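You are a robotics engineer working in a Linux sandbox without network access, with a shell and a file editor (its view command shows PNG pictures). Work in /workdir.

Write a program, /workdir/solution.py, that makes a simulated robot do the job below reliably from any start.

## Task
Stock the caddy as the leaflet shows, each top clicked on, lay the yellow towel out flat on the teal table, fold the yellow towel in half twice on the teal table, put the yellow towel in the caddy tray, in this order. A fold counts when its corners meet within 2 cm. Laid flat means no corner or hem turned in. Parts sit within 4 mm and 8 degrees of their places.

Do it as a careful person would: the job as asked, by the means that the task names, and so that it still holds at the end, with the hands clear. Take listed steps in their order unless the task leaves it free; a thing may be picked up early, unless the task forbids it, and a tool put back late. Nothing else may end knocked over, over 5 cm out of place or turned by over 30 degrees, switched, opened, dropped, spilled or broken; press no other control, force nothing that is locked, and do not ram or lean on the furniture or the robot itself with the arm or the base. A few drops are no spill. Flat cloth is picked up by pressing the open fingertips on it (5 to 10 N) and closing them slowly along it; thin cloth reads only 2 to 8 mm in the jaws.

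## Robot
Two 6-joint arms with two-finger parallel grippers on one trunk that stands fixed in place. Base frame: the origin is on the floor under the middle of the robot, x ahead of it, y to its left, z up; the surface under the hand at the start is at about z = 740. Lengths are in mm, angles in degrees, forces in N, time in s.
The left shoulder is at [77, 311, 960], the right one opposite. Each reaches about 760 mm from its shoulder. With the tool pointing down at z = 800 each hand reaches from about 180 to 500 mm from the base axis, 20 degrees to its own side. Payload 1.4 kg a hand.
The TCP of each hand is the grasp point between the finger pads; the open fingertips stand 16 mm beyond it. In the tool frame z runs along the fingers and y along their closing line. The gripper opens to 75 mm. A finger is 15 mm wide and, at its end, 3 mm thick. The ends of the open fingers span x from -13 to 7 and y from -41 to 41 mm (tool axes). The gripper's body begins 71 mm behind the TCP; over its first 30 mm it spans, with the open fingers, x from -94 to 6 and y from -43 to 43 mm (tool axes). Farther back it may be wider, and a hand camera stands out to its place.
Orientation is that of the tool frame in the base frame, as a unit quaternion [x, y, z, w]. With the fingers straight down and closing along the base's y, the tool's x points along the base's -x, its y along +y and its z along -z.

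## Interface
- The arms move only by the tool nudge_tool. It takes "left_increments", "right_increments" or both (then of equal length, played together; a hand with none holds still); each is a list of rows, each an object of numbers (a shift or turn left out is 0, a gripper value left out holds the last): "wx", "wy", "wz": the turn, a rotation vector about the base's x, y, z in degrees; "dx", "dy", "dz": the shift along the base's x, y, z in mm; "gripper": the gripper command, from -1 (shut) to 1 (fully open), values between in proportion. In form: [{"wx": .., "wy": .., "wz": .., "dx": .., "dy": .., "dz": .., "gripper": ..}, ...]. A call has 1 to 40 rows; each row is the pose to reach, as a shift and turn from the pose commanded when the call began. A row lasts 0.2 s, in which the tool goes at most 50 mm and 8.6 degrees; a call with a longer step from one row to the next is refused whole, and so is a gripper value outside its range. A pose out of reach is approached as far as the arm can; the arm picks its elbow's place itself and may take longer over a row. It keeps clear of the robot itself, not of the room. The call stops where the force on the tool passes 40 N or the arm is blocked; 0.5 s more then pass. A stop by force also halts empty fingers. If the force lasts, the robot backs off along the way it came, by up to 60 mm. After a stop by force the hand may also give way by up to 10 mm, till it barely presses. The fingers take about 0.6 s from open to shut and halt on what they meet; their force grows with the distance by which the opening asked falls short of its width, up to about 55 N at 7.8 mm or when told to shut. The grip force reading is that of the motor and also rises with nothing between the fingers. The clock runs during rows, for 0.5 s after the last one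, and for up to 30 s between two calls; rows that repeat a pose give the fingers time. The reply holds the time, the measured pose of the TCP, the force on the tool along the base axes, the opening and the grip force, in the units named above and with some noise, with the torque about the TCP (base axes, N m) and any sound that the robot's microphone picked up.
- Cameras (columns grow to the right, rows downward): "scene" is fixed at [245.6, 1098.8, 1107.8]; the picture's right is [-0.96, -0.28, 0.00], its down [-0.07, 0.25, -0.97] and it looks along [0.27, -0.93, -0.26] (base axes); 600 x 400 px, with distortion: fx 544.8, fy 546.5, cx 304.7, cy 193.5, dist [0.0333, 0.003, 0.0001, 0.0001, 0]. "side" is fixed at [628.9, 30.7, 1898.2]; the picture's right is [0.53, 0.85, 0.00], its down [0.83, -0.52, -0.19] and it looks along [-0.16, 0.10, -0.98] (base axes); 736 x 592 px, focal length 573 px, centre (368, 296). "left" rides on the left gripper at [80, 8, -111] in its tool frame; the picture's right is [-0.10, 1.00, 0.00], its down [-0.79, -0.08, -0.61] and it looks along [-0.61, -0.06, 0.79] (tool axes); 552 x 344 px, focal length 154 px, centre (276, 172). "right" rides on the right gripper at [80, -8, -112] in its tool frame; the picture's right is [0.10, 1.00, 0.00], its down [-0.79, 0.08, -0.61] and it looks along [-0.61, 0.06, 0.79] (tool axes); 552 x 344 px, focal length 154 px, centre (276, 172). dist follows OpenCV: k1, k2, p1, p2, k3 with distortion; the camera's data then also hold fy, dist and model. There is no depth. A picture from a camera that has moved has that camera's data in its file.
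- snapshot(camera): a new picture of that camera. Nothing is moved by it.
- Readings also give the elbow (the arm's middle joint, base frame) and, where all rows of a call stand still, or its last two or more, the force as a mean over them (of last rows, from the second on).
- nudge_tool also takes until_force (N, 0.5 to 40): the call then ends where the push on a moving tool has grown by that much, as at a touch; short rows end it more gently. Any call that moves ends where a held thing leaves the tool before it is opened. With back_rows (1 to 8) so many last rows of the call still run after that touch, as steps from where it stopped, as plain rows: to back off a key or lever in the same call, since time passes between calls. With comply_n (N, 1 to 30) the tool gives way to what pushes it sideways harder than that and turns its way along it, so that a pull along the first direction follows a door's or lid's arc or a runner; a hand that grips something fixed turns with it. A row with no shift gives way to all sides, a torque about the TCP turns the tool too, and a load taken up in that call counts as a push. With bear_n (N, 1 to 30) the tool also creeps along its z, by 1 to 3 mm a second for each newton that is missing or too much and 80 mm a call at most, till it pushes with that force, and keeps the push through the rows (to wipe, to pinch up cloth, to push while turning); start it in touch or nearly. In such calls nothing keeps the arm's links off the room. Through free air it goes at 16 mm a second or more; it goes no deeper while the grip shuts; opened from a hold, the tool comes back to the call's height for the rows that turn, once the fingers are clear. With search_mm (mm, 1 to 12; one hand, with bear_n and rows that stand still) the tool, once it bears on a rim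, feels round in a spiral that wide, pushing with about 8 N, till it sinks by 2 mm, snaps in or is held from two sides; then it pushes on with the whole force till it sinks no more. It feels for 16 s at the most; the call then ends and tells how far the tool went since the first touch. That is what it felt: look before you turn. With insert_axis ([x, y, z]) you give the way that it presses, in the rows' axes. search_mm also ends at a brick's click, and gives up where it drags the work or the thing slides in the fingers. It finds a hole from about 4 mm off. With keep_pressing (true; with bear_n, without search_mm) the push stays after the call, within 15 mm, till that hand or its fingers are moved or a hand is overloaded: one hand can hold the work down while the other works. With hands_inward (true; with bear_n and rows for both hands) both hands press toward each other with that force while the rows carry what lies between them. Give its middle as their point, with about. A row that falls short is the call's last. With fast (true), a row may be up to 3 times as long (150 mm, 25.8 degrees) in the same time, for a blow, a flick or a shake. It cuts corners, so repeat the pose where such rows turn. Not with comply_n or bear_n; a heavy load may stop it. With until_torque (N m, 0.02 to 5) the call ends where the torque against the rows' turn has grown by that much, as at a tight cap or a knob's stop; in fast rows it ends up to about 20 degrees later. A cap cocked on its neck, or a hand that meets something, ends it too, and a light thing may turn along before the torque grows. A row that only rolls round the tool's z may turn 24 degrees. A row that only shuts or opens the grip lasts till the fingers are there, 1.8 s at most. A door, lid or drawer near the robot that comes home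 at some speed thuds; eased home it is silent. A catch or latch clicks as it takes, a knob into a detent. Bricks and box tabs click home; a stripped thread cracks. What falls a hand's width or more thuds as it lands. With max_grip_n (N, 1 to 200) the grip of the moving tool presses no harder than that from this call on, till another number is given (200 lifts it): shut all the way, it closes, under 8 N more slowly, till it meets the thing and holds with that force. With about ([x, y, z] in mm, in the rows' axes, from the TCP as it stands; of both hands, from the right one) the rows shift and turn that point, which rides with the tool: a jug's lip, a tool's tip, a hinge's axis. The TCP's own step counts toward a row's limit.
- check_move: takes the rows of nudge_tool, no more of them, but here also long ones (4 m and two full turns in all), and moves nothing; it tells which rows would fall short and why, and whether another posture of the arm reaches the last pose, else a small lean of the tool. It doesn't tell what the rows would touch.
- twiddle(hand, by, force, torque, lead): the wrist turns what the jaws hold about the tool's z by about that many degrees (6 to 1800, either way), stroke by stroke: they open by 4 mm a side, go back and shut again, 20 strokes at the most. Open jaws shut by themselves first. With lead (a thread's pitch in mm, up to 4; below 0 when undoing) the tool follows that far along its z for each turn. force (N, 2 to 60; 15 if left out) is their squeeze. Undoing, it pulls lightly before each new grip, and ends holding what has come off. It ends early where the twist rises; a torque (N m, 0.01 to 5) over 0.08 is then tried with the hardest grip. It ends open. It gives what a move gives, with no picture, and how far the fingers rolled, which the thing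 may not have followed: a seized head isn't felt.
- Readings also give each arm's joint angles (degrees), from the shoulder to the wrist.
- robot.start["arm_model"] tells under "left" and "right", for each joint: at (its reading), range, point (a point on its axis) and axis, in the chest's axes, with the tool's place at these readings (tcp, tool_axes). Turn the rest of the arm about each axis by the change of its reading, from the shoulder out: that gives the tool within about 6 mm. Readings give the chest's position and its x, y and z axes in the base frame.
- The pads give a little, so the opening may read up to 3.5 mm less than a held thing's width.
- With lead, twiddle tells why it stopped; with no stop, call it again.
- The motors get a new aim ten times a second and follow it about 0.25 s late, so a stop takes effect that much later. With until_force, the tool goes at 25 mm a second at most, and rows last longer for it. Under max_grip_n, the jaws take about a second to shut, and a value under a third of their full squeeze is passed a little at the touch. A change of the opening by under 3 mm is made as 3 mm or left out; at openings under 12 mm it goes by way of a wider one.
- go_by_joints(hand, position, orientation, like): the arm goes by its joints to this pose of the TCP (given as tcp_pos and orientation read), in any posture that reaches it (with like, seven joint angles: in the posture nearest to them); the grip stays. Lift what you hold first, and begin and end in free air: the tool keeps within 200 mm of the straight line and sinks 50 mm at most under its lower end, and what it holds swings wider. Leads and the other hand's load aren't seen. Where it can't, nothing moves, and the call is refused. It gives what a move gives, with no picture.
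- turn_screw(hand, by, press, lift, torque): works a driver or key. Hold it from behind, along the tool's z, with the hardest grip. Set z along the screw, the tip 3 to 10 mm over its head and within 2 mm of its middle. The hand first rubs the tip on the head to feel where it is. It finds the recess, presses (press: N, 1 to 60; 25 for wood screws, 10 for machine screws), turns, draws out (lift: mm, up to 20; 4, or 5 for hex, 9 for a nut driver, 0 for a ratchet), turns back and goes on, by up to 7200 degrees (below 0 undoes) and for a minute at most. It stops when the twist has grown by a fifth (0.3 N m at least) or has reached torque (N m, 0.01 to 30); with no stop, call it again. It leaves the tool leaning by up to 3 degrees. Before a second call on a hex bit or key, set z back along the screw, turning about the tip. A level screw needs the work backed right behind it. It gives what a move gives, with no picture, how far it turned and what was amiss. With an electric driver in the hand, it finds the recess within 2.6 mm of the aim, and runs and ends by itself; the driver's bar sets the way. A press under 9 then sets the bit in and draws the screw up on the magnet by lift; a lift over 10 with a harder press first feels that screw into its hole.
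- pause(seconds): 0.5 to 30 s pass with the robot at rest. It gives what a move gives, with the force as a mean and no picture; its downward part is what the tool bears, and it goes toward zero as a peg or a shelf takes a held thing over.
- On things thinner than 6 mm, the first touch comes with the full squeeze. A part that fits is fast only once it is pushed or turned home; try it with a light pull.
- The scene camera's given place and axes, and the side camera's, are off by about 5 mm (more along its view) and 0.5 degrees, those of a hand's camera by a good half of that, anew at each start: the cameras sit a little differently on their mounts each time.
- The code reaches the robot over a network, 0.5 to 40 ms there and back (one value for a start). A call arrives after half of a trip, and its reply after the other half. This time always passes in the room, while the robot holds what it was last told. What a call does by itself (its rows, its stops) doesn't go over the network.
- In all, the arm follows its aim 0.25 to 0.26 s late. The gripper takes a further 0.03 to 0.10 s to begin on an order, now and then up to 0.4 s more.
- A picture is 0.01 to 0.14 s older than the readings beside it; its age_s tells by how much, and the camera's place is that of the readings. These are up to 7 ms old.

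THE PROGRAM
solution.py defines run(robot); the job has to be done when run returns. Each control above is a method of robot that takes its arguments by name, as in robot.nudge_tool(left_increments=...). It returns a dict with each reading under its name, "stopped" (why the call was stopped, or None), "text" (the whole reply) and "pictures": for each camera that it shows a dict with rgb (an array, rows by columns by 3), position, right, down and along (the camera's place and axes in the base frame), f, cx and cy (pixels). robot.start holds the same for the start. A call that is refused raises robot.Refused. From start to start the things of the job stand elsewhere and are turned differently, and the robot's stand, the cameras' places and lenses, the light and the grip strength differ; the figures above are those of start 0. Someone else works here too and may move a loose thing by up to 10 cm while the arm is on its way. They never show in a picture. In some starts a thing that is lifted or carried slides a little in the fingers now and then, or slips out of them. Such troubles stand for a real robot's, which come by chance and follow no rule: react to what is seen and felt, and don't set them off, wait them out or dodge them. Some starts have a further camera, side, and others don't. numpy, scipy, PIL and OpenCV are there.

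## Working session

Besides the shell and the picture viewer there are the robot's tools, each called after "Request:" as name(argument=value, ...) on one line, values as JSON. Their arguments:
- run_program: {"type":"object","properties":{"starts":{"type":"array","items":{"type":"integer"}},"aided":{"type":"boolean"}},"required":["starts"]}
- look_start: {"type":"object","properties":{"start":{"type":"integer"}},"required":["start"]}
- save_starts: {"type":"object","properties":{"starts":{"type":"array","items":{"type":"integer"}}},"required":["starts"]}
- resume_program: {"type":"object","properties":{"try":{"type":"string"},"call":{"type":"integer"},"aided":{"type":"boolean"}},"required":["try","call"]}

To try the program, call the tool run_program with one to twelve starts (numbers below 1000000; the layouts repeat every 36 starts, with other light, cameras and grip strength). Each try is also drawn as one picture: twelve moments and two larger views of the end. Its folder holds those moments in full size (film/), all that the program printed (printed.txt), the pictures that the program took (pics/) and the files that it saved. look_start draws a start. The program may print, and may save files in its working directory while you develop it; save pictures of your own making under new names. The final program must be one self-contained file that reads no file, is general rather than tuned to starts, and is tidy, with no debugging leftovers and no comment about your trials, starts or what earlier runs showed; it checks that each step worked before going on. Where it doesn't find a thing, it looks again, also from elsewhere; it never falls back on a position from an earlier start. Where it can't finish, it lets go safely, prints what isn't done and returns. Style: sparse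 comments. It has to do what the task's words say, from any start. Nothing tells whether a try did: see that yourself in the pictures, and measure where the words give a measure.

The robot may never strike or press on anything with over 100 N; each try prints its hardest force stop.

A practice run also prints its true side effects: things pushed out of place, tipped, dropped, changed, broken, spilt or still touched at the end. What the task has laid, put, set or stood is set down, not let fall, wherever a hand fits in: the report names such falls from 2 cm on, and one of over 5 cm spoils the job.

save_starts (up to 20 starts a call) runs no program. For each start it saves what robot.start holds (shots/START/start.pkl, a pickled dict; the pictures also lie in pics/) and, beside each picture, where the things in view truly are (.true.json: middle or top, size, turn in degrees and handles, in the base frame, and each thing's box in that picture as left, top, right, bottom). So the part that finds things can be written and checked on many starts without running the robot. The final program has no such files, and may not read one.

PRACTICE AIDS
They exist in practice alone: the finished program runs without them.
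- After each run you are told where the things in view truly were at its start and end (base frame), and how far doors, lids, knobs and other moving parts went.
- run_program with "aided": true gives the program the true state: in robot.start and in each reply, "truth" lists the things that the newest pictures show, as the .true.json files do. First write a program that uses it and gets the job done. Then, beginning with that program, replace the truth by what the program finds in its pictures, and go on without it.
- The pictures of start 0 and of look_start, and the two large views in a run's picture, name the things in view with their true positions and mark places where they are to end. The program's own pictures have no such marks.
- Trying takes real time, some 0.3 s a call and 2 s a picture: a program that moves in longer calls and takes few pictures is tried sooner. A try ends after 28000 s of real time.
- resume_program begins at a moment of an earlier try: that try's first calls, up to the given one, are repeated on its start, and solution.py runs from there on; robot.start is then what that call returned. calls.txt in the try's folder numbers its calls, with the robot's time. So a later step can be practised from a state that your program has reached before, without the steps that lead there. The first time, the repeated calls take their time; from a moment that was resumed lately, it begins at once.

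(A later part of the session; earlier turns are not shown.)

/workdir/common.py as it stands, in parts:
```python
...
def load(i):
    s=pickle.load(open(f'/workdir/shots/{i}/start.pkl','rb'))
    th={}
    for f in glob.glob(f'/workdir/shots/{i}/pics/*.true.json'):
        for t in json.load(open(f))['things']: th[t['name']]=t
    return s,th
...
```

View /workdir/v/a.png

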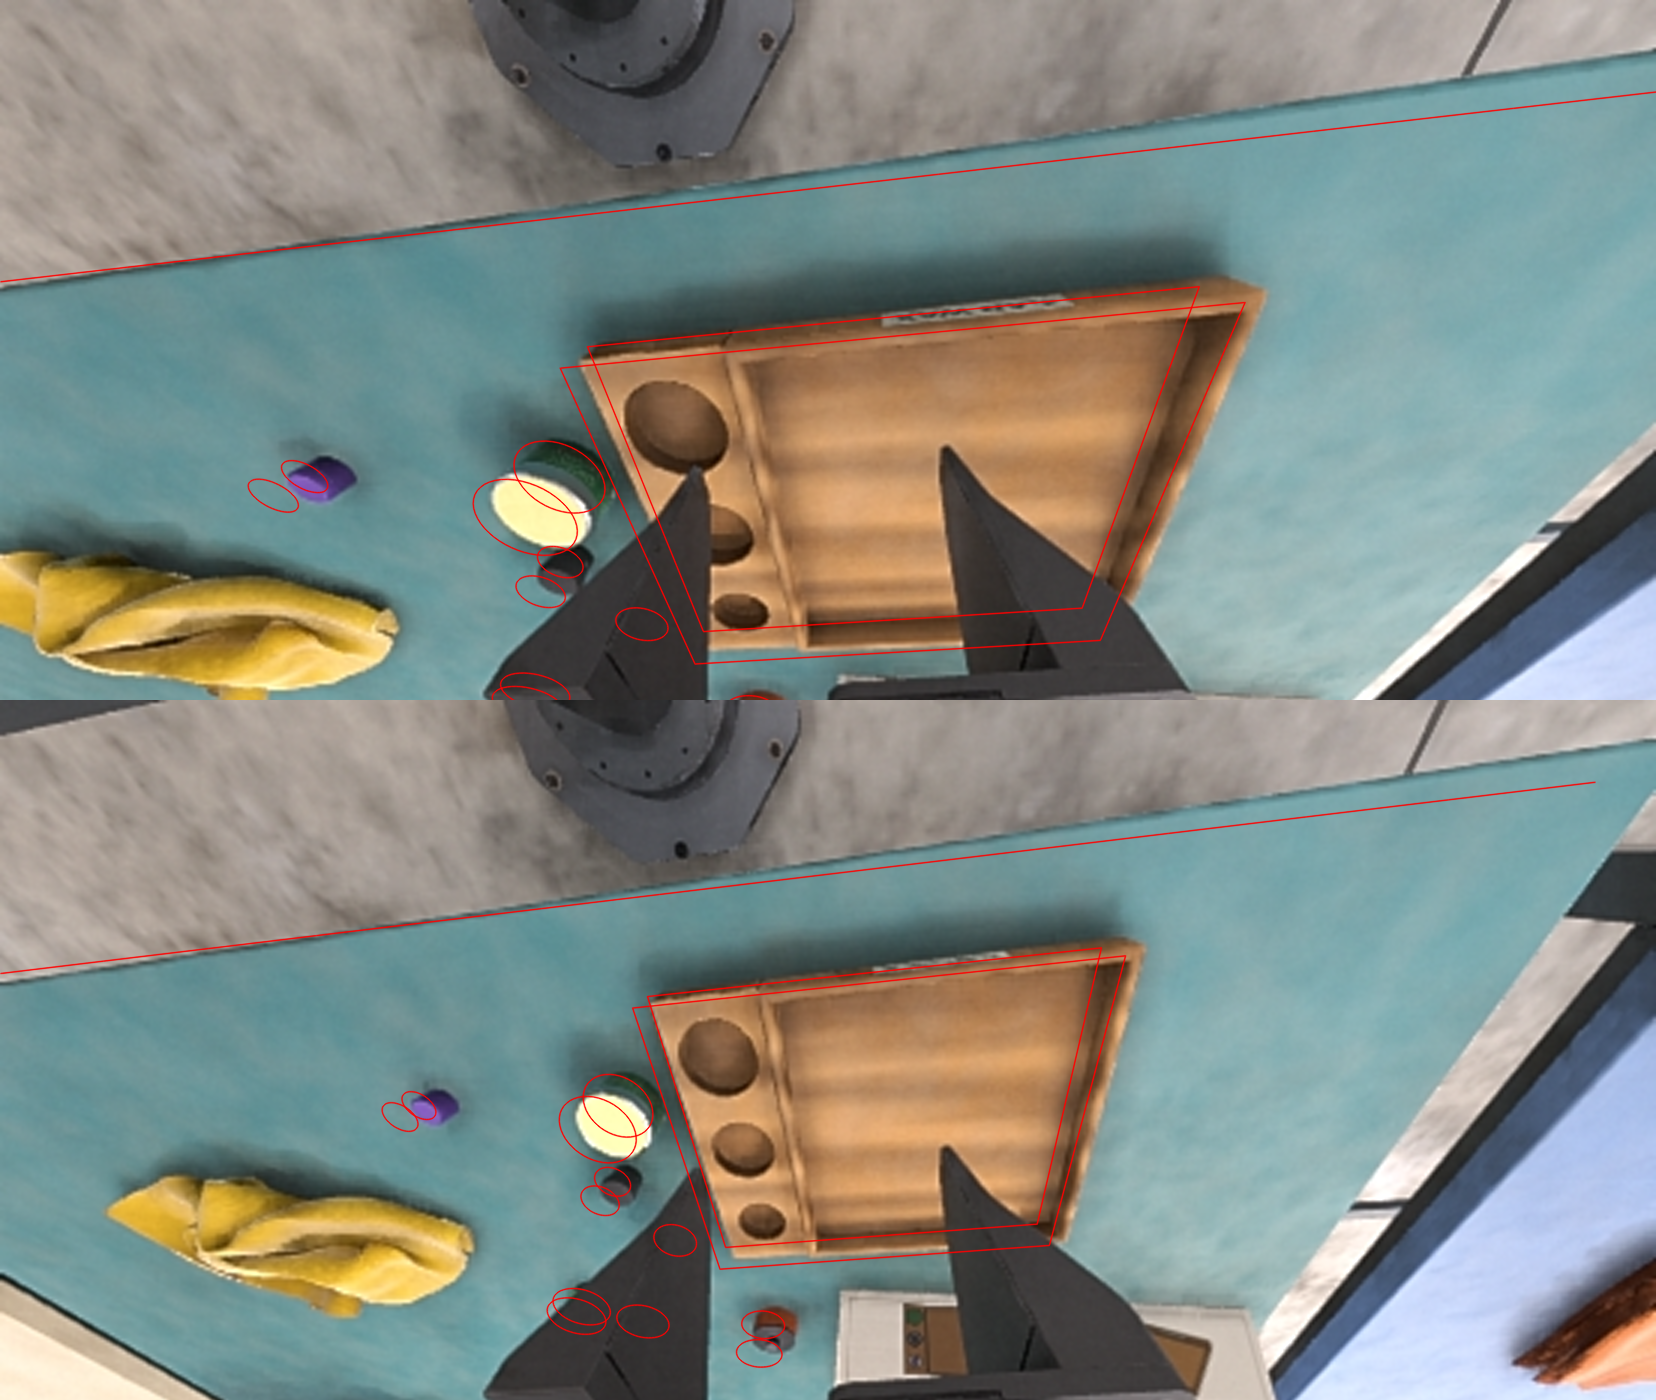

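```bash
mkdir -p /workdir/src; cd /workdir; cat > kin.py <<'E'
import numpy as np
from scipy.spatial.transform import Rotation as Rot
DOWN = np.diag([-1.0, 1.0, -1.0])
def rotv(v):
    v=np.asarray(v,float); t=np.sqrt(v@v)
    if t<1e-12: return np.eye(3)
    x,y,z=v/t; K=np.array([[0,-z,y],[z,0,-x],[-y,x,0]])
    return np.eye(3)+np.sin(t)*K+(1-np.cos(t))*K@K
def logr(R): return Rot.from_matrix(R).as_rotvec()
def tool(yaw=0,tilt=0,lean_dir=None):
    d=np.radians(yaw if lean_dir is None else lean_dir)
    return rotv(np.radians(tilt)*np.array([np.sin(d),-np.cos(d),0]))@rotv([0,0,np.radians(yaw)])@DOWN
class Kin:
    def __init__(s,m,chest):
        k=[0,1,3,4,5,6]; s.k=k
        s.at=np.radians(np.array(m['at'])[k]); s.lim=np.radians(np.array(m['range'])[k])
        s.pt=np.array(m['point'])[k]+chest; s.ax=np.array(m['axis'])[k]; s.ax/=np.linalg.norm(s.ax,axis=1)[:,None]
        s.p=np.array(m['tcp'])+chest; u,_,v=np.linalg.svd(np.array(m['tool_axes']).T); s.R=u@v
    def fk(s,q,full=False):
        R=np.eye(3); t=np.zeros(3); P=[];A=[]
        for i in range(6):
            P.append(R@s.pt[i]+t); A.append(R@s.ax[i])
            r=rotv(s.ax[i]*(q[i]-s.at[i]))
            t=t+R@(s.pt[i]-r@s.pt[i]); R=R@r
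        p=R@s.p+t
        if full: return p,R@s.R,np.array(P),np.array(A)
        return p,R@s.R
    def ik(s,p,R,q=None):
        q=s.at.copy() if q is None else q.copy()
        for it in range(60):
            pp,RR,P,A=s.fk(q,True)
            e=np.r_[p-pp,200*logr(R@RR.T)]
            if np.abs(e).max()<0.05: break
            J=np.r_[np.cross(A,pp-P).T,200*A.T]
            d=np.linalg.solve(J.T@J+25*np.eye(6),J.T@e)
            d*=min(1,0.4/np.abs(d).max())
            q=np.clip(q+d,s.lim[:,0],s.lim[:,1])
        return q,np.linalg.norm(e)
E
python3 -c "
from common import *
from kin import *
s,th=load(0)
K=Kin(s['arm_model']['left'],np.array([0,0,960.]))
print(np.round(K.fk(np.radians([4.2,13.7,116.2,50.1,90.1,4.4]))[0],1))
print('radial range by z and tilt (r from 60,300)')
for z in (750,800,850,900,950,1000,1050,1100,1150,1200,1250):
  row=[]
  for tilt in (-30,-15,0,15,30,45,60,90):
    ok=[r for r in range(60,800,10) if K.ik(np.array([60+r,300,z]),tool(0,tilt),np.radians([0,20,90,50,90,0]))[1]<0.5]
    row.append('%d:%s'%(tilt,(ok[0],ok[-1]) if ok else None))
  print(z,*row)
import itertools
D=[]
for i in range(36):
  s,th=load(i)
  c=np.array(th['waxing caddy']['centre'][:2])
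  o=[]
  for n in ('polish bottle','polish cap','wax applicator','applicator grip','wax tin','wax tin lid'):
    p=np.array(th[n]['centre'][:2]); o.append('%3d/%3d'%(np.linalg.norm(p-[60,300]),np.linalg.norm(p-[60,-300])))
  w=[c+[d,-113] for d in (70,0,-70)]
  print(i,*o,'| wells',*['%3d/%3d'%(np.linalg.norm(p-[60,300]),np.linalg.norm(p-[60,-300])) for p in w])
"
```

```text
[324.1 277.5 865.1]
radial range by z and tilt (r from 60,300)
750 -30:(60, 350) -15:(60, 430) 0:(60, 490) 15:(120, 550) 30:(190, 610) 45:(250, 670) 60:(330, 720) 90:(590, 740)
800 -30:(60, 340) -15:(60, 420) 0:(60, 480) 15:(60, 540) 30:(150, 610) 45:(240, 670) 60:(300, 720) 90:(560, 760)
850 -30:(60, 310) -15:(60, 390) 0:(60, 470) 15:(60, 530) 30:(70, 600) 45:(140, 660) 60:(280, 720) 90:(530, 770)
900 -30:(60, 260) -15:(60, 360) 0:(60, 450) 15:(60, 520) 30:(60, 590) 45:(110, 650) 60:(180, 710) 90:(470, 770)
950 -30:(60, 170) -15:(60, 300) 0:(60, 410) 15:(60, 500) 30:(60, 560) 45:(70, 630) 60:(160, 700) 90:(340, 770)
1000 -30:None -15:None 0:(100, 350) 15:(70, 460) 30:(60, 540) 45:(60, 610) 60:(110, 680) 90:(240, 770)
1050 -30:None -15:None 0:None 15:(120, 410) 30:(80, 500) 45:(60, 580) 60:(60, 650) 90:(220, 750)
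1100 -30:None -15:None 0:None 15:None 30:(120, 460) 45:(70, 540) 60:(60, 620) 90:(180, 740)
1150 -30:None -15:None 0:None 15:None 30:(220, 360) 45:(110, 490) 60:(60, 580) 90:(110, 720)
1200 -30:None -15:None 0:None 15:None 30:None 45:(170, 420) 60:(80, 530) 90:(60, 690)
1250 -30:None -15:None 0:None 15:None 30:None 45:None 60:(130, 460) 90:(60, 650)
0 497/616 461/398 605/757 448/541 374/519 629/611 | wells 443/653 375/609 309/571
1 400/512 360/404 288/428 462/609 524/467 434/428 | wells 347/592 281/556 218/527
2 577/581 477/358 587/340 642/555 735/593 586/454 | wells 459/511 403/461 352/417
3 359/367 428/429 487/577 216/455 286/503 418/528 | wells 335/634 266/601 198/574
4 503/595 704/646 442/519 637/672 497/405 570/564 | wells 492/687 423/640 356/598
5 493/625 458/391 609/622 357/571 298/520 405/492 | wells 384/661 315/624 246/592
6 534/649 362/347 558/497 435/297 427/494 453/376 | wells 411/582 347/539 287/502
7 490/740 595/666 265/501 390/336 428/470 417/596 | wells 384/661 315/624 246/592
8 593/540 293/487 650/604 392/491 445/557 614/711 | wells 443/653 375/609 309/571
9 645/524 482/535 394/349 513/476 428/481 527/623 | wells 411/582 347/539 287/502
10 525/525 563/687 335/439 279/518 575/638 470/567 | wells 384/661 315/624 246/592
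11 501/636 590/621 326/414 520/459 414/464 456/288 | wells 395/621 328/581 263/547
12 536/517 391/355 555/318 578/207 608/616 675/546 | wells 433/545 373/499 317/459
13 528/596 407/424 491/417 322/338 518/318 494/217 | wells 390/512 332/470 281/435
14 516/567 467/483 365/472 531/404 661/675 576/710 | wells 443/653 375/609 309/571
15 488/364 617/516 513/257 399/270 544/478 605/404 | wells 418/475 366/429 320/391
16 593/493 574/242 551/574 496/219 357/352 458/427 | wells 365/551 304/512 247/481
17 557/456 581/593 643/493 521/265 402/392 479/351 | wells 433/545 373/499 317/459
18 512/633 454/536 282/506 405/561 386/629 607/751 | wells 430/731 360/692 290/659
19 598/697 463/361 355/460 630/615 467/585 498/505 | wells 443/653 375/609 309/571
20 508/685 389/624 259/559 382/508 383/422 535/595 | wells 330/677 260/646 190/621
21 583/655 522/703 341/478 401/407 432/537 514/583 | wells 443/653 375/609 309/571
22 433/355 538/278 648/566 640/277 498/423 726/543 | wells 501/549 442/496 388/448
23 582/590 422/502 358/381 476/249 465/621 311/466 | wells 347/592 281/556 218/527
24 495/601 570/655 485/340 319/494 658/676 423/479 | wells 443/653 375/609 309/571
25 567/611 573/481 279/449 418/468 488/559 351/500 | wells 395/621 328/581 263/547
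26 464/556 396/504 343/455 613/611 591/707 530/515 | wells 443/653 375/609 309/571
27 697/763 358/511 483/452 458/530 518/668 592/625 | wells 483/723 414/679 344/639
28 494/619 338/520 651/784 420/519 527/572 629/691 | wells 483/723 414/679 344/639
29 508/611 571/653 371/447 533/377 409/549 559/536 | wells 443/653 375/609 309/571
30 423/442 440/537 502/617 454/320 273/430 558/501 | wells 347/592 281/556 218/527
31 510/347 491/505 380/318 551/257 512/609 430/391 | wells 365/551 304/512 247/481
32 570/594 408/396 491/353 591/495 486/497 670/661 | wells 458/616 393/570 330/528
33 669/633 516/416 434/445 716/532 556/273 569/546 | wells 477/581 415/532 356/487
34 579/668 460/550 475/643 588/556 395/587 325/491 | wells 384/661 315/624 246/592
35 562/765 527/622 573/579 489/549 348/534 467/446 | wells 433/691 364/650 295/614
```

```bash
cd /workdir; cat > dev.py <<'E'
import time, pickle, numpy as np
from kin import *
class Arm:
    def __init__(s,bot,name):
        s.bot=bot; s.name=name
        s.kin=Kin(bot.robot.start['arm_model'][name],np.array([0,0,960.])) if 'arm_model' in bot.robot.start else Kin(pickle.load(open('/workdir/shots/0/start.pkl','rb'))['arm_model'][name],np.array([0,0,960.]))
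        s.base=np.array([60,300 if name=='left' else -300.])
        s.cp,s.cR=s.p,s.R
    def get(s,k): return s.bot.r[s.name+'_'+k]
    @property
    def p(s): return np.array(s.get('tcp_pos'))
    @property
    def R(s): return Rot.from_quat(s.get('orientation')).as_matrix()
    @property
    def q(s): return np.radians(np.array(s.get('joint angles'))[[0,1,3,4,5,6]])
    @property
    def f(s): return np.array(s.get('contact_force'))
    @property
    def w(s): return s.get('grip_width')
    def radial(s,p): return np.degrees(np.arctan2(p[1]-s.base[1],p[0]-s.base[0]))
    def rows(s,p,R,step=40,n=None,grip=None,hold=0):
        d=np.array(p,float)-s.cp; w=np.degrees(logr(R@s.cR.T))
        n=n or max(1,int(np.ceil(max(np.linalg.norm(d)/step,np.linalg.norm(w)/8))))
        out=[]
        for t in list(np.arange(1,n+1)/n)+[1]*hold:
            r=dict(zip(('dx','dy','dz','wx','wy','wz'),map(float,np.r_[d,w]*t)))
            if grip is not None: r['gripper']=grip
            out.append(r)
        return out
    def move(s,p=None,R=None,step=40,n=None,grip=None,hold=0,**kw):
        p=s.cp if p is None else np.array(p,float); R=s.cR if R is None else R
        r=s.bot.call('nudge_tool',**{s.name+'_increments':s.rows(p,R,step,n,grip,hold)},**kw)
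        if r['stopped'] or 'bear_n' in kw: s.cp,s.cR=s.p,s.R
        else: s.cp,s.cR=p,R
        return r
    def snap(s,tag=''): return s.bot.snap(s.name,tag)
class Bot:
    def __init__(s,robot):
        s.robot=robot; s.r=dict(robot.start); s.log=[]; s.n=0; s.t0=time.time()
        s.L=Arm(s,'left'); s.Rt=Arm(s,'right')
    def call(s,name,**kw):
        r=getattr(s.robot,name)(**kw); s.n+=1
        s.r.update({k:v for k,v in r.items() if k!='pictures'})
        s.last=r
        return r
    def snap(s,cam,tag=''):
        r=s.call('snapshot',camera=cam); p=r['pictures'][cam]
        s.log.append(dict(cam=cam,tag=tag,pic={k:v for k,v in p.items()},r={k:v for k,v in s.r.items() if k not in('pictures','text')},n=s.n))
        return p
    def truth(s,name):
        for t in s.r['truth']:
            if t['name']==name: return t
    def save(s): pickle.dump(s.log,open('log.pkl','wb'))
E
cat > solution.py <<'E'
import sys; sys.path.insert(0,'/workdir')
from dev import *
def run(robot):
    b=Bot(robot); L,R=b.L,b.Rt
    rng=np.random.default_rng(1)
    c=np.array(b.truth('waxing caddy')['centre'])
    try:
        R.move([330,-330,1000],tool(0,10))
        for arm,ys in((L,(-230,60)),(R,(-420,-200))):
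            k=0
            while k<(26 if arm is L else 16):
                p=np.array([c[0]+rng.uniform(-110,90),c[1]+rng.uniform(*ys),rng.uniform(875,1000)])
                rad=arm.radial(p)
                Rr=tool(rad+rng.uniform(-60,60)*(k%2) if arm is L else rng.uniform(20,80),rng.uniform(-10,30),rad+rng.uniform(-40,40))
                q,e=arm.kin.ik(p,Rr,arm.q)
                if e>0.5 or np.any(q<arm.kin.lim[:,0]+.1) or np.any(q>arm.kin.lim[:,1]-.1): continue
                r=arm.move(p,Rr,hold=1)
                print(arm.name,k,r['stopped'],np.round(arm.p-p,1),np.round(np.degrees(logr(arm.R@Rr.T)),1),arm.f)
                arm.snap(); k+=1
                if k%6==0:
                    for d in (1,-1):
                        arm.move(p+[0,15*d,8*d],rotv(np.radians([4*d,4*d,4*d]))@Rr); arm.move(p,Rr,hold=1); arm.snap('back')
                if k%8==0: b.snap('side'); b.snap('scene')
            if arm is L: L.move([300,450,1000],tool(20,10))
    finally: b.save()
    print(time.time()-b.t0)
E
```

```text
(no output)
```

Request:
run_program(starts=[6,10], aided=true)

```text
start 6: the program ran to its end; ended at 108 s after 132 calls; force stops 0; side effects: none; picture: runs/004_start6/film.png
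truly, at the start (base frame, mm): wax tin middle [408.0, 51.0, 760.0], turned 51.0 degrees; wax applicator middle [492.0, -54.0, 759.0], turned -90.0 degrees; polish bottle middle [561.0, 113.0, 789.0], turned 72.0 degrees; wax tin lid middle [344.0, -53.0, 746.0], turned -87.0 degrees; polish cap middle [250.0, -9.0, 750.0], turned 172.0 degrees; applicator grip middle [265.0, -84.0, 754.0], turned -42.0 degrees; yellow towel middle [368.0, -283.0, 760.0], its own corners [[370.0, -282.0, 743.0], [299.0, -427.0, 746.0], [451.0, -365.0, 743.0], [419.0, -139.0, 743.0]], 36% lying open; teal table top [541.0, -50.0, 740.0], turned -90.0 degrees; caddy tray top [370.0, 290.0, 748.0], turned -90.0 degrees; waxing caddy middle [370.0, 255.0, 755.0], turned -90.0 degrees
truly, at the end (base frame, mm): wax tin middle [408.0, 51.0, 760.0], turned 51.0 degrees; wax applicator middle [492.0, -54.0, 759.0], turned -90.0 degrees; polish bottle middle [561.0, 113.0, 789.0], turned 72.0 degrees; wax tin lid middle [344.0, -53.0, 746.0], turned -87.0 degrees; polish cap middle [250.0, -9.0, 750.0], turned 172.0 degrees; applicator grip middle [265.0, -84.0, 754.0], turned -42.0 degrees; yellow towel middle [368.0, -283.0, 760.0], its own corners [[370.0, -282.0, 743.0], [299.0, -427.0, 746.0], [451.0, -365.0, 743.0], [419.0, -139.0, 743.0]], 36% lying open; teal table top [541.0, -50.0, 740.0], turned -90.0 degrees; caddy tray top [370.0, 290.0, 748.0], turned -90.0 degrees; waxing caddy middle [370.0, 255.0, 755.0], turned -90.0 degrees
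.4 0.2 0.4] [ 0.6 -0.2 -0.1] [ 1.8 -0.9  0.9]
left 3 None [-0.8 -0.1 -0.9] [-0.4  0.1  0.3] [0.3 0.2 0.1]
left 4 None [-2.2 -0.2  1.8] [-0.  -0.1  0. ] [-2.3  1.8 -1.4]
left 5 None [-0.  -0.5  0.1] [-0.   0.1  0.3] [ 1.3 -0.6 -0.1]
left 6 None [-1.1  0.5  0.5] [ 0.2 -0.3 -0.2] [-2.2  1.1 -0.8]
left 7 None [ 0.6 -0.7 -1.9] [ 0.2 -0.1 -0. ] [ 1.4 -0.1  0.4]
left 8 None [-0.6  2.9  0.2] [ 0.1 -0.   0.4] [-0.6  0.8 -1.1]
left 9 None [-0.9  0.4 -0. ] [ 0.3 -0.1 -0.1] [-1.6  1.1 -0.6]
left 10 None [-1.5 -3.   0.1] [ 0.  -0.   0.3] [-1.   1.1  0.1]
left 11 None [ 0.9 -0.9  0.6] [-0.3 -0.2  0.2] [ 6.8 -3.6  2.1]
left 12 None [-0.7 -1.2 -0.7] [ 0.3  0.1 -0.1] [2.  0.2 0.2]
left 13 None [0.9 1.8 0.5] [-0.4 -0.2  0.5] [ 2.9 -1.9  0.7]
left 14 None [ 0.4  0.1 -0.9] [ 0.1 -0.1 -0.1] [ 1.  -0.6  0.7]
left 15 None [-0.2  0.2  2. ] [ 0.1 -0.3  0.1] [-1.7  0.  -0.4]
left 16 None [-0.6  0.4  3. ] [-0.3  0.1  0. ] [-0.3  0.2  0.4]
left 17 None [-0.2  1.  -0.6] [-0.2 -0.3  0.3] [2.2 0.  0.6]
left 18 None [-2.1  2.3  2.1] [ 0.   0.  -0.2] [-0.9  0.4  0.2]
left 19 None [-0.7 -0.4  0.9] [ 0.   0.  -0.1] [-2.3  0.4 -1.2]
left 20 None [0.1 1.7 1.7] [ 0.  -0.4  0.3] [-0.4  0.2  1.1]
left 21 None [ 0.8  0.5 -1.3] [ 0.3  0.2 -0.1] [ 1.4 -0.7  0.9]
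left 22 None [-0.7  0.4  0.2] [-0.4  0.1  0.3] [-1.9  1.2 -0.8]
left 23 None [-1.4 -2.3  1.2] [-0.  -0.1  0. ] [ 6.  -1.2  1.7]
left 24 None [ 1.9 -0.7 -0.2] [ 0.4 -0.1  0.1] [1.2 0.1 0.4]
left 25 None [ 0.9 -0.6  1.5] [ 0.1 -0.3  0.3] [ 0.8 -0.2  1.2]
right 0 None [-0.1 -1.  -0.2] [ 0.1  0.2 -0.3] [-2.3 -1.5 -1.1]
right 1 None [0.8 0.8 0.1] [-0.  -0.1  0.2] [0.4 0.9 0.3]
right 2 None [-1.2  0.7 -0.7] [-0.2 -0.1 -0.2] [2.3 4.  1.2]
right 3 None [-1.8 -0.9  1.3] [ 0.1 -0.2  0.3] [-5.3 -4.7 -2.6]
right 4 None [ 0.6  2.3 -2.8] [-0.1  0.1 -0. ] [-2.6 -5.1 -2.7]
right 5 None [-1.   1.3  1.6] [0.1 0.2 0. ] [0.4 2.3 1.4]
right 6 None [ 0.5 -2.3 -0.9] [-0.2 -0.1 -0.4] [-1.5 -2.1  0. ]
right 7 None [1.9 0.6 0.9] [-0.2 -0.1  0.1] [1.9 0.4 0.4]
right 8 None [1.1 0.6 2.4] [ 0.3  0.2 -0.1] [-2.2 -2.1 -1. ]
right 9 None [0.4 2.1 0.2] [-0.3 -0.2  0.3] [1.9 2.4 0. ]
right 10 None [-1.4  2.3 -1.9] [0.  0.2 0.1] [ 0.2  0.4 -0.4]
right 11 None [ 0.  -0.1 -0.1] [-0.4 -0.  -0.3] [-4.3 -7.5 -3. ]
right 12 None [2.2 3.3 2.5] [ 0.2  0.1 -0.3] [1.  1.4 0.2]
right 13 None [ 1.3 -0.1 -1.8] [-0.  -0.1  0.2] [0.7 1.7 0.4]
right 14 None [-3.1  0.6  2.9] [-0.1 -0.3  0.4] [-2.4 -1.5  0.3]
right 15 None [-0.1 -0.2 -2.6] [-0.4  0.2 -0.4] [ 4.9  3.6 -0.1]
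164.04555344581604

start 10: the program ran to its end; ended at 105 s after 132 calls; force stops 0; side effects: none; picture: runs/004_start10/film.png
truly, at the start (base frame, mm): wax tin middle [585.0, 64.0, 760.0], turned -125.0 degrees; wax applicator middle [301.0, 67.0, 759.0], turned -175.0 degrees; polish bottle middle [492.0, 0.0, 789.0], turned 3.0 degrees; wax tin lid middle [478.0, 84.0, 746.0], turned 150.0 degrees; polish cap middle [597.0, 130.0, 750.0], turned -92.0 degrees; applicator grip middle [301.0, 159.0, 754.0], turned 158.0 degrees; yellow towel middle [469.0, -229.0, 761.0], its own corners [[468.0, -217.0, 743.0], [388.0, -346.0, 744.0], [532.0, -311.0, 770.0], [536.0, -61.0, 743.0]], 33% lying open; teal table top [541.0, 50.0, 740.0], turned -90.0 degrees; caddy tray top [370.0, 390.0, 748.0], turned -90.0 degrees; waxing caddy middle [370.0, 355.0, 755.0], turned -90.0 degrees
truly, at the end (base frame, mm): wax tin middle [585.0, 64.0, 760.0], turned -125.0 degrees; wax applicator middle [301.0, 67.0, 759.0], turned -175.0 degrees; polish bottle middle [492.0, 0.0, 789.0], turned 3.0 degrees; wax tin lid middle [478.0, 84.0, 746.0], turned 150.0 degrees; polish cap middle [597.0, 130.0, 750.0], turned -92.0 degrees; applicator grip middle [301.0, 159.0, 754.0], turned 158.0 degrees; yellow towel middle [469.0, -229.0, 761.0], its own corners [[468.0, -217.0, 743.0], [388.0, -346.0, 744.0], [532.0, -311.0, 770.0], [536.0, -61.0, 743.0]], 33% lying open; teal table top [541.0, 50.0, 740.0], turned -90.0 degrees; caddy tray top [370.0, 390.0, 748.0], turned -90.0 degrees; waxing caddy middle [370.0, 355.0, 755.0], turned -90.0 degrees
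[ 0.3 -0.3 -0.4] [-1.8 -0.5  0.4]
left 3 None [-0.8 -0.7 -1.9] [-0.1  0.7  0.3] [-0.1  0.3 -1.2]
left 4 None [-0.6 -0.7 -0.2] [-0.   0.3 -0.3] [-4.2  2.4 -1.6]
left 5 None [ 1.  -1.1 -0.3] [-0.2  0.1  0.1] [ 0.8 -0.6  1.8]
left 6 None [-0.1  0.4  0.1] [-0.1 -0.4 -0.4] [-1.9  0.7 -1.9]
left 7 None [0.5 0.6 0.3] [ 0.  -0.1 -0.2] [4.8 0.5 1.5]
left 8 None [-1.3  0.4 -0.9] [0.  0.3 0. ] [-0.3  1.  -2. ]
left 9 None [-0.9  0.2 -0.6] [-0.   0.  -0.4] [-3.3  2.  -1.7]
left 10 None [-0.7  1.4 -0.2] [-0.2 -0.3 -0. ] [0.6 1.1 0. ]
left 11 None [-0.8  0.   1.5] [-0.1 -0.   0.3] [-6.9  3.6 -2.6]
left 12 None [-0.5 -0.6 -1.8] [-0.1  0.4 -0.5] [1.2 0.8 0.1]
left 13 None [-1.2 -0.9  0.2] [-0.3 -0.2  0.1] [-8.8  5.3 -3.8]
left 14 None [-1.3 -1.4 -2.4] [ 0.1  0.5 -0.1] [ 1.8 -1.   0.3]
left 15 None [-0.4 -0.1 -0.7] [ 0.   0.2 -0.3] [ 1.9 -0.3  0.2]
left 16 None [ 0.   0.9 -0.8] [ 0.1 -0.2  0.2] [-8.1 -0.1 -3.6]
left 17 None [-0.2 -0.   0.8] [-0.1 -0.   0.4] [1.8 0.2 0.3]
left 18 None [-0.1 -0.1 -1.2] [-0.1  0.2 -0.3] [ 2.8 -1.3  0.9]
left 19 None [ 0.2 -0.7 -0.2] [-0.2 -0.1 -0.1] [-3.4 -1.4 -2.2]
left 20 None [-0.5 -0.   1.1] [-0.3 -0.1 -0.1] [-1.   0.5  0.8]
left 21 None [-0.9 -1.4  0.3] [-0.1 -0.2 -0.3] [-3.6 -1.1 -1.4]
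left 22 None [0.7 1.3 1.3] [-0.1 -0.2  0.4] [7.4 0.7 1.6]
left 23 None [-0.3 -0.2 -1. ] [-0.   0.4 -0.4] [2.8 0.8 1.3]
left 24 None [ 0.4 -0.9  0.7] [-0.4 -0.3  0.2] [-10.6   1.1  -2. ]
left 25 None [ 0.2 -0.3 -0.4] [-0.4  0.3  0.1] [2.3 0.  0.4]
right 0 None [-0.5 -0.8  1.5] [0.1 0.  0. ] [-3.4 -4.9 -1.2]
right 1 None [ 1.2 -0.4  1.1] [-0.1 -0.4 -0.4] [-6.8 -3.4 -3.5]
right 2 None [ 1.2  0.2 -0.1] [-0.2  0.  -0.2] [4.9 5.7 1. ]
right 3 None [-0.8 -0.8  0.4] [ 0.4 -0.2 -0.2] [-1.6 -3.  -1.4]
right 4 None [ 0.9 -1.8  0.7] [ 0.  -0.1 -0.3] [-1.9 -3.3 -0.7]
right 5 None [ 1.5  1.1 -0.8] [-0.4 -0.2 -0. ] [0.9 1.4 0.2]
right 6 None [ 0.1 -0.2  1.3] [ 0.4 -0.2 -0. ] [-1.9 -2.3 -0.8]
right 7 None [-1.8  1.  -2. ] [-0.1  0.2 -0.1] [0.  2.  0.8]
right 8 None [ 0.2 -1.  -0.1] [ 0.1 -0.4 -0.3] [-1.8 -3.3 -0.9]
right 9 None [ 0.1  1.  -1.8] [ 0.1 -0.  -0.2] [ 1.2  1.  -0.2]
right 10 None [-0.1  0.2  1.1] [ 0.4 -0.7  0.3] [-2.  -4.2 -0.8]
right 11 None [-0.5 -0.   1.5] [-0.2 -0.3 -0.2] [-2.8 -1.8 -1.1]
right 12 None [-0.2  0.4  1. ] [0.2 0.2 0.2] [ 0.4 -0.9  0. ]
right 13 None [-1.1  0.2 -1.9] [-0.5  0.  -0.3] [1.7 2.1 0.3]
right 14 None [-0.5  0.1 -0.3] [ 0.2 -0.  -0.1] [0.4 0.5 2.3]
right 15 None [-0.9 -1.1  0.8] [ 0.1 -0.3 -0.1] [-1.4 -2.5 -1.2]
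157.75090551376343
```

```bash
cd /workdir; ls runs; tail -n 50 runs/*start6/printed.txt; tail -n 2 runs/*start10/printed.txt
```

```text
003_start0
004_start10
004_start6
left 0 None [1.1 2.  2.6] [ 0.3 -0.2  0.1] [-1.9 -1.3  0. ]
left 1 None [-1.   1.1  0.9] [ 0.1 -0.2  0.3] [-1.7  1.3 -0.2]
left 2 None [1.4 0.2 0.4] [ 0.6 -0.2 -0.1] [ 1.8 -0.9  0.9]
left 3 None [-0.8 -0.1 -0.9] [-0.4  0.1  0.3] [0.3 0.2 0.1]
left 4 None [-2.2 -0.2  1.8] [-0.  -0.1  0. ] [-2.3  1.8 -1.4]
left 5 None [-0.  -0.5  0.1] [-0.   0.1  0.3] [ 1.3 -0.6 -0.1]
left 6 None [-1.1  0.5  0.5] [ 0.2 -0.3 -0.2] [-2.2  1.1 -0.8]
left 7 None [ 0.6 -0.7 -1.9] [ 0.2 -0.1 -0. ] [ 1.4 -0.1  0.4]
left 8 None [-0.6  2.9  0.2] [ 0.1 -0.   0.4] [-0.6  0.8 -1.1]
left 9 None [-0.9  0.4 -0. ] [ 0.3 -0.1 -0.1] [-1.6  1.1 -0.6]
left 10 None [-1.5 -3.   0.1] [ 0.  -0.   0.3] [-1.   1.1  0.1]
left 11 None [ 0.9 -0.9  0.6] [-0.3 -0.2  0.2] [ 6.8 -3.6  2.1]
left 12 None [-0.7 -1.2 -0.7] [ 0.3  0.1 -0.1] [2.  0.2 0.2]
left 13 None [0.9 1.8 0.5] [-0.4 -0.2  0.5] [ 2.9 -1.9  0.7]
left 14 None [ 0.4  0.1 -0.9] [ 0.1 -0.1 -0.1] [ 1.  -0.6  0.7]
left 15 None [-0.2  0.2  2. ] [ 0.1 -0.3  0.1] [-1.7  0.  -0.4]
left 16 None [-0.6  0.4  3. ] [-0.3  0.1  0. ] [-0.3  0.2  0.4]
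left 17 None [-0.2  1.  -0.6] [-0.2 -0.3  0.3] [2.2 0.  0.6]
left 18 None [-2.1  2.3  2.1] [ 0.   0.  -0.2] [-0.9  0.4  0.2]
left 19 None [-0.7 -0.4  0.9] [ 0.   0.  -0.1] [-2.3  0.4 -1.2]
left 20 None [0.1 1.7 1.7] [ 0.  -0.4  0.3] [-0.4  0.2  1.1]
left 21 None [ 0.8  0.5 -1.3] [ 0.3  0.2 -0.1] [ 1.4 -0.7  0.9]
left 22 None [-0.7  0.4  0.2] [-0.4  0.1  0.3] [-1.9  1.2 -0.8]
left 23 None [-1.4 -2.3  1.2] [-0.  -0.1  0. ] [ 6.  -1.2  1.7]
left 24 None [ 1.9 -0.7 -0.2] [ 0.4 -0.1  0.1] [1.2 0.1 0.4]
left 25 None [ 0.9 -0.6  1.5] [ 0.1 -0.3  0.3] [ 0.8 -0.2  1.2]
right 0 None [-0.1 -1.  -0.2] [ 0.1  0.2 -0.3] [-2.3 -1.5 -1.1]
right 1 None [0.8 0.8 0.1] [-0.  -0.1  0.2] [0.4 0.9 0.3]
right 2 None [-1.2  0.7 -0.7] [-0.2 -0.1 -0.2] [2.3 4.  1.2]
right 3 None [-1.8 -0.9  1.3] [ 0.1 -0.2  0.3] [-5.3 -4.7 -2.6]
right 4 None [ 0.6  2.3 -2.8] [-0.1  0.1 -0. ] [-2.6 -5.1 -2.7]
right 5 None [-1.   1.3  1.6] [0.1 0.2 0. ] [0.4 2.3 1.4]
right 6 None [ 0.5 -2.3 -0.9] [-0.2 -0.1 -0.4] [-1.5 -2.1  0. ]
right 7 None [1.9 0.6 0.9] [-0.2 -0.1  0.1] [1.9 0.4 0.4]
right 8 None [1.1 0.6 2.4] [ 0.3  0.2 -0.1] [-2.2 -2.1 -1. ]
right 9 None [0.4 2.1 0.2] [-0.3 -0.2  0.3] [1.9 2.4 0. ]
right 10 None [-1.4  2.3 -1.9] [0.  0.2 0.1] [ 0.2  0.4 -0.4]
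right 11 None [ 0.  -0.1 -0.1] [-0.4 -0.  -0.3] [-4.3 -7.5 -3. ]
right 12 None [2.2 3.3 2.5] [ 0.2  0.1 -0.3] [1.  1.4 0.2]
right 13 None [ 1.3 -0.1 -1.8] [-0.  -0.1  0.2] [0.7 1.7 0.4]
right 14 None [-3.1  0.6  2.9] [-0.1 -0.3  0.4] [-2.4 -1.5  0.3]
right 15 None [-0.1 -0.2 -2.6] [-0.4  0.2 -0.4] [ 4.9  3.6 -0.1]
164.04555344581604
right 15 None [-0.9 -1.1  0.8] [ 0.1 -0.3 -0.1] [-1.4 -2.5 -1.2]
157.75090551376343
```

```bash
cd /workdir; python3 -c "
from common import *
ims=[]
for run in ('004_start6','004_start10'):
    log=pickle.load(open(f'runs/{run}/log.pkl','rb'))
    h=[e for e in log if e['cam'] in('left','right') and e['tag']=='']
    ims+=[h[k]['pic']['rgb'] for k in (1,3,7,12,27,31)]
save('v/a.png',np.vstack([np.hstack(ims[i*3:i*3+3]) for i in range(4)]))
"
```

```text
(no output)
```

View /workdir/v/a.png

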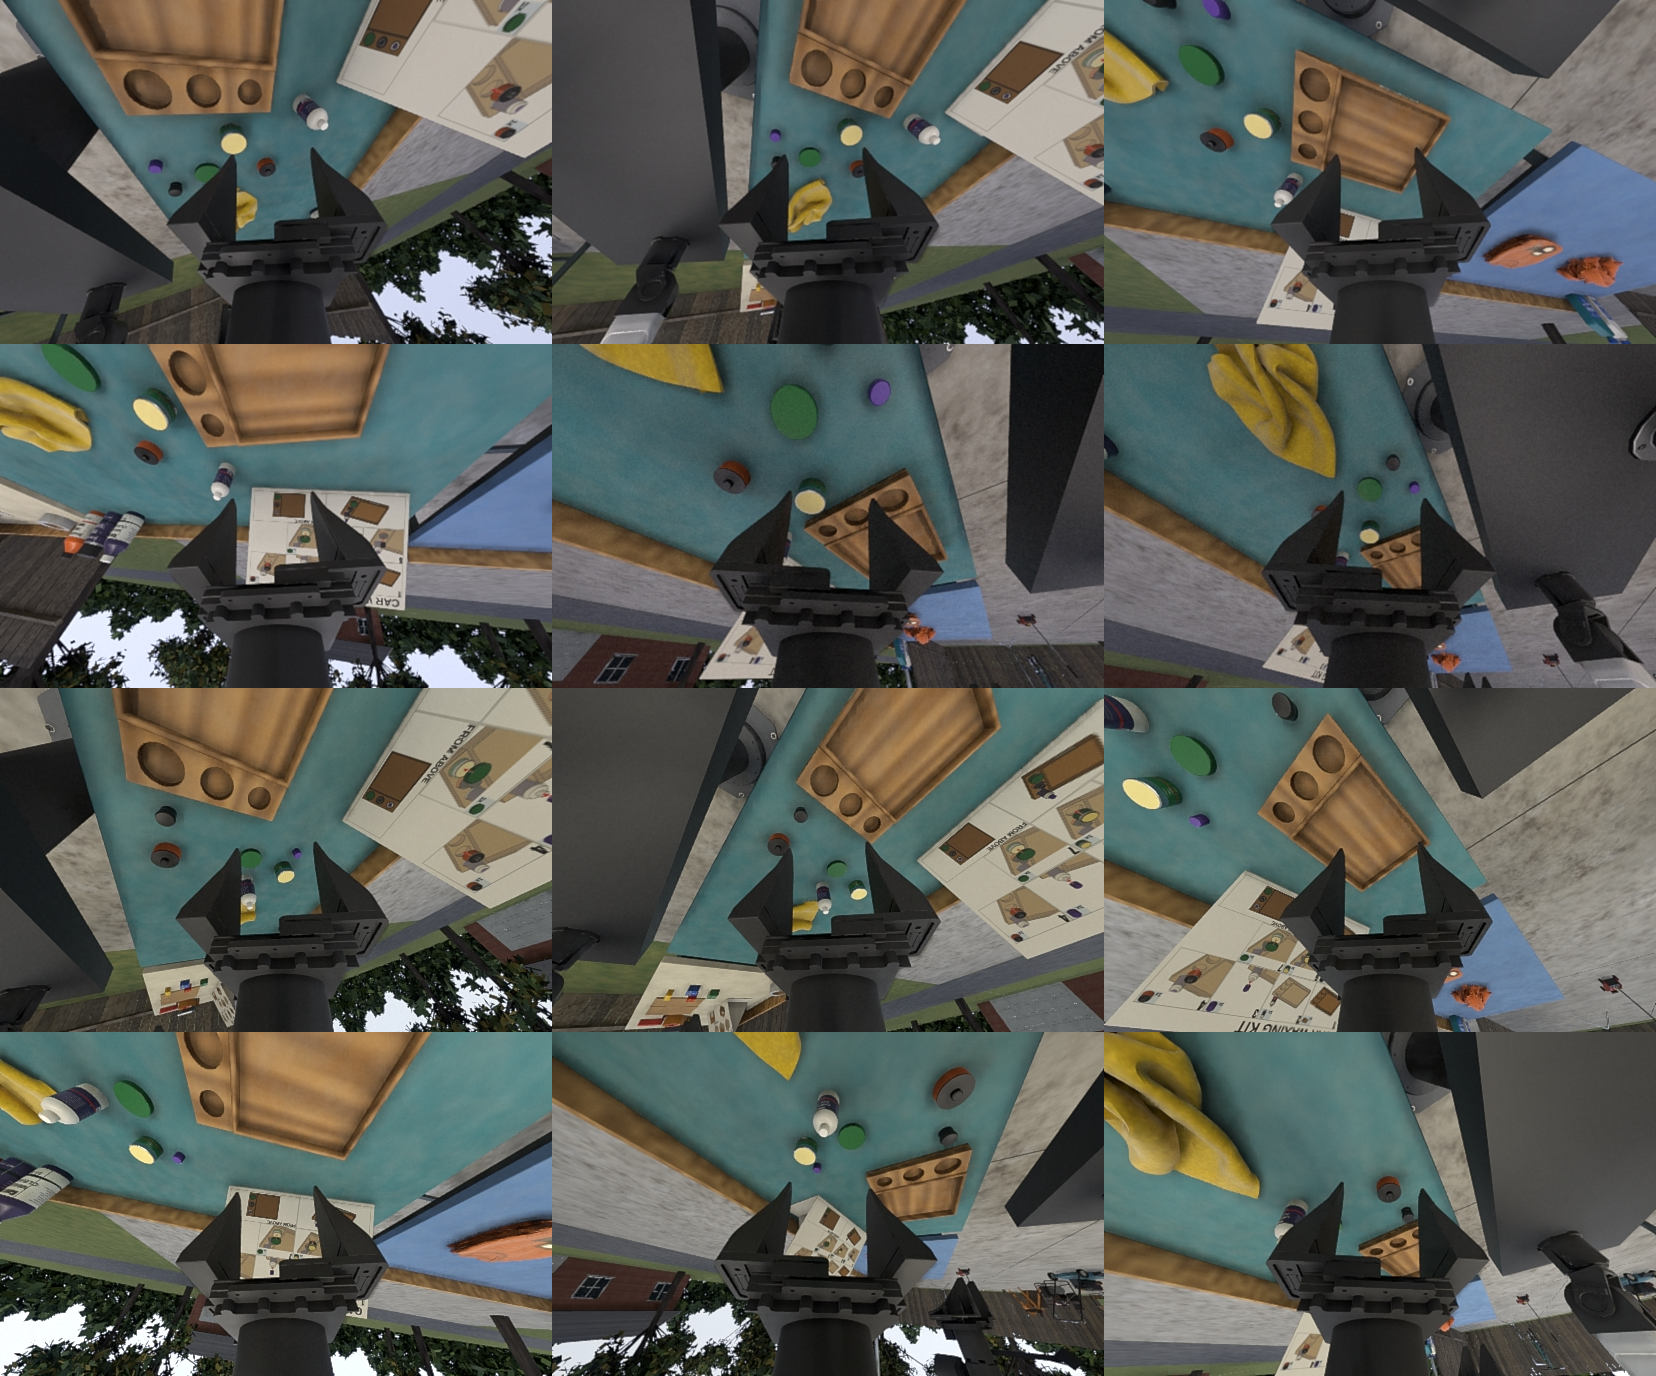

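```bash
cd /workdir; cat > t1.py <<'E'
from common import *
import cv2
def chroma(rgb):
    x=np.log(cv2.GaussianBlur(rgb.astype(np.float32),(0,0),0.8)+4)
    return x[...,0]-x[...,1], x[...,2]-x[...,1], x.mean(2)
tiles=[]
for i in range(0,36):
    s,th=load(i)
    row=[]
    for cam in('left','right'):
        p=s['pictures'][cam]; u,v,l=chroma(p['rgb'])
        m=(u<-0.2)&(v>-0.3)&(v<0.2); m[172:]=False
        g=p['rgb'][300:340,250:300].reshape(-1,3).mean(0)
        row.append('%s teal %s u %.2f v %.2f grip %s noise %.1f'%(cam[0],np.median(p['rgb'][m],0).astype(int),np.median(u[m]),np.median(v[m]),g.astype(int),1.48*np.median(np.abs(p['rgb'][...,1].astype(float)-cv2.blur(p['rgb'][...,1].astype(float),(3,3)))[m])))
    if i%2==0: print(i,*row)
    if i<18: tiles.append(s['pictures']['left' if i%2 else 'right']['rgb'][:260])
save('v/a.png',np.vstack([np.hstack(tiles[i*3:i*3+3]) for i in range(6)]))
E
python3 t1.py
```

```text
0 l teal [124 169 172] u -0.29 v 0.02 grip [64 60 60] noise 1.0 r teal [ 76 109 111] u -0.33 v 0.01 grip [35 34 33] noise 1.0
2 l teal [69 94 87] u -0.29 v -0.07 grip [31 27 24] noise 1.8 r teal [ 84 119 112] u -0.32 v -0.06 grip [38 36 32] noise 1.8
4 l teal [ 91 125 124] u -0.31 v -0.01 grip [49 46 43] noise 1.2 r teal [ 88 121 119] u -0.29 v -0.02 grip [46 42 39] noise 1.0
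6 l teal [ 73 108 113] u -0.36 v 0.04 grip [38 37 38] noise 0.7 r teal [65 94 97] u -0.35 v 0.03 grip [36 34 34] noise 1.5
8 l teal [ 82 114 107] u -0.31 v -0.06 grip [38 36 32] noise 1.2 r teal [102 137 128] u -0.27 v -0.07 grip [44 39 34] noise 0.7
10 l teal [ 81 118 116] u -0.36 v -0.02 grip [44 43 40] noise 1.0 r teal [ 80 117 114] u -0.35 v -0.02 grip [41 40 37] noise 0.7
12 l teal [ 86 123 123] u -0.33 v -0.00 grip [46 45 43] noise 1.8 r teal [ 82 117 113] u -0.34 v -0.03 grip [42 41 38] noise 0.7
14 l teal [103 134 125] u -0.25 v -0.06 grip [46 41 36] noise 1.5 r teal [ 82 110 105] u -0.29 v -0.04 grip [34 30 27] noise 1.5
16 l teal [ 92 136 136] u -0.38 v 0.01 grip [61 59 57] noise 1.2 r teal [ 85 127 121] u -0.39 v -0.04 grip [59 58 53] noise 1.5
18 l teal [108 140 132] u -0.24 v -0.06 grip [53 46 41] noise 0.7 r teal [111 147 138] u -0.26 v -0.06 grip [49 43 38] noise 1.2
20 l teal [ 91 130 124] u -0.32 v -0.04 grip [55 51 47] noise 1.2 r teal [ 77 112 105] u -0.36 v -0.06 grip [42 41 36] noise 0.8
22 l teal [ 89 123 119] u -0.30 v -0.02 grip [46 42 39] noise 1.2 r teal [ 87 127 125] u -0.35 v -0.01 grip [47 45 43] noise 0.7
24 l teal [ 80 111 109] u -0.31 v -0.02 grip [40 37 35] noise 1.5 r teal [ 90 127 123] u -0.33 v -0.03 grip [52 49 46] noise 0.8
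26 l teal [103 146 146] u -0.35 v 0.01 grip [45 44 42] noise 1.0 r teal [104 149 153] u -0.34 v 0.03 grip [46 45 45] noise 0.8
28 l teal [ 82 121 121] u -0.37 v 0.01 grip [41 41 40] noise 1.8 r teal [ 82 116 113] u -0.33 v -0.03 grip [44 41 38] noise 1.8
30 l teal [ 84 122 122] u -0.35 v -0.01 grip [40 40 38] noise 0.7 r teal [ 82 116 113] u -0.32 v -0.02 grip [48 45 42] noise 1.8
32 l teal [ 93 136 135] u -0.37 v -0.00 grip [41 41 40] noise 1.6 r teal [ 76 111 109] u -0.34 v -0.02 grip [35 34 32] noise 0.7
34 l teal [123 173 170] u -0.33 v -0.01 grip [61 60 57] noise 1.5 r teal [103 152 153] u -0.37 v 0.00 grip [45 46 44] noise 1.3
```

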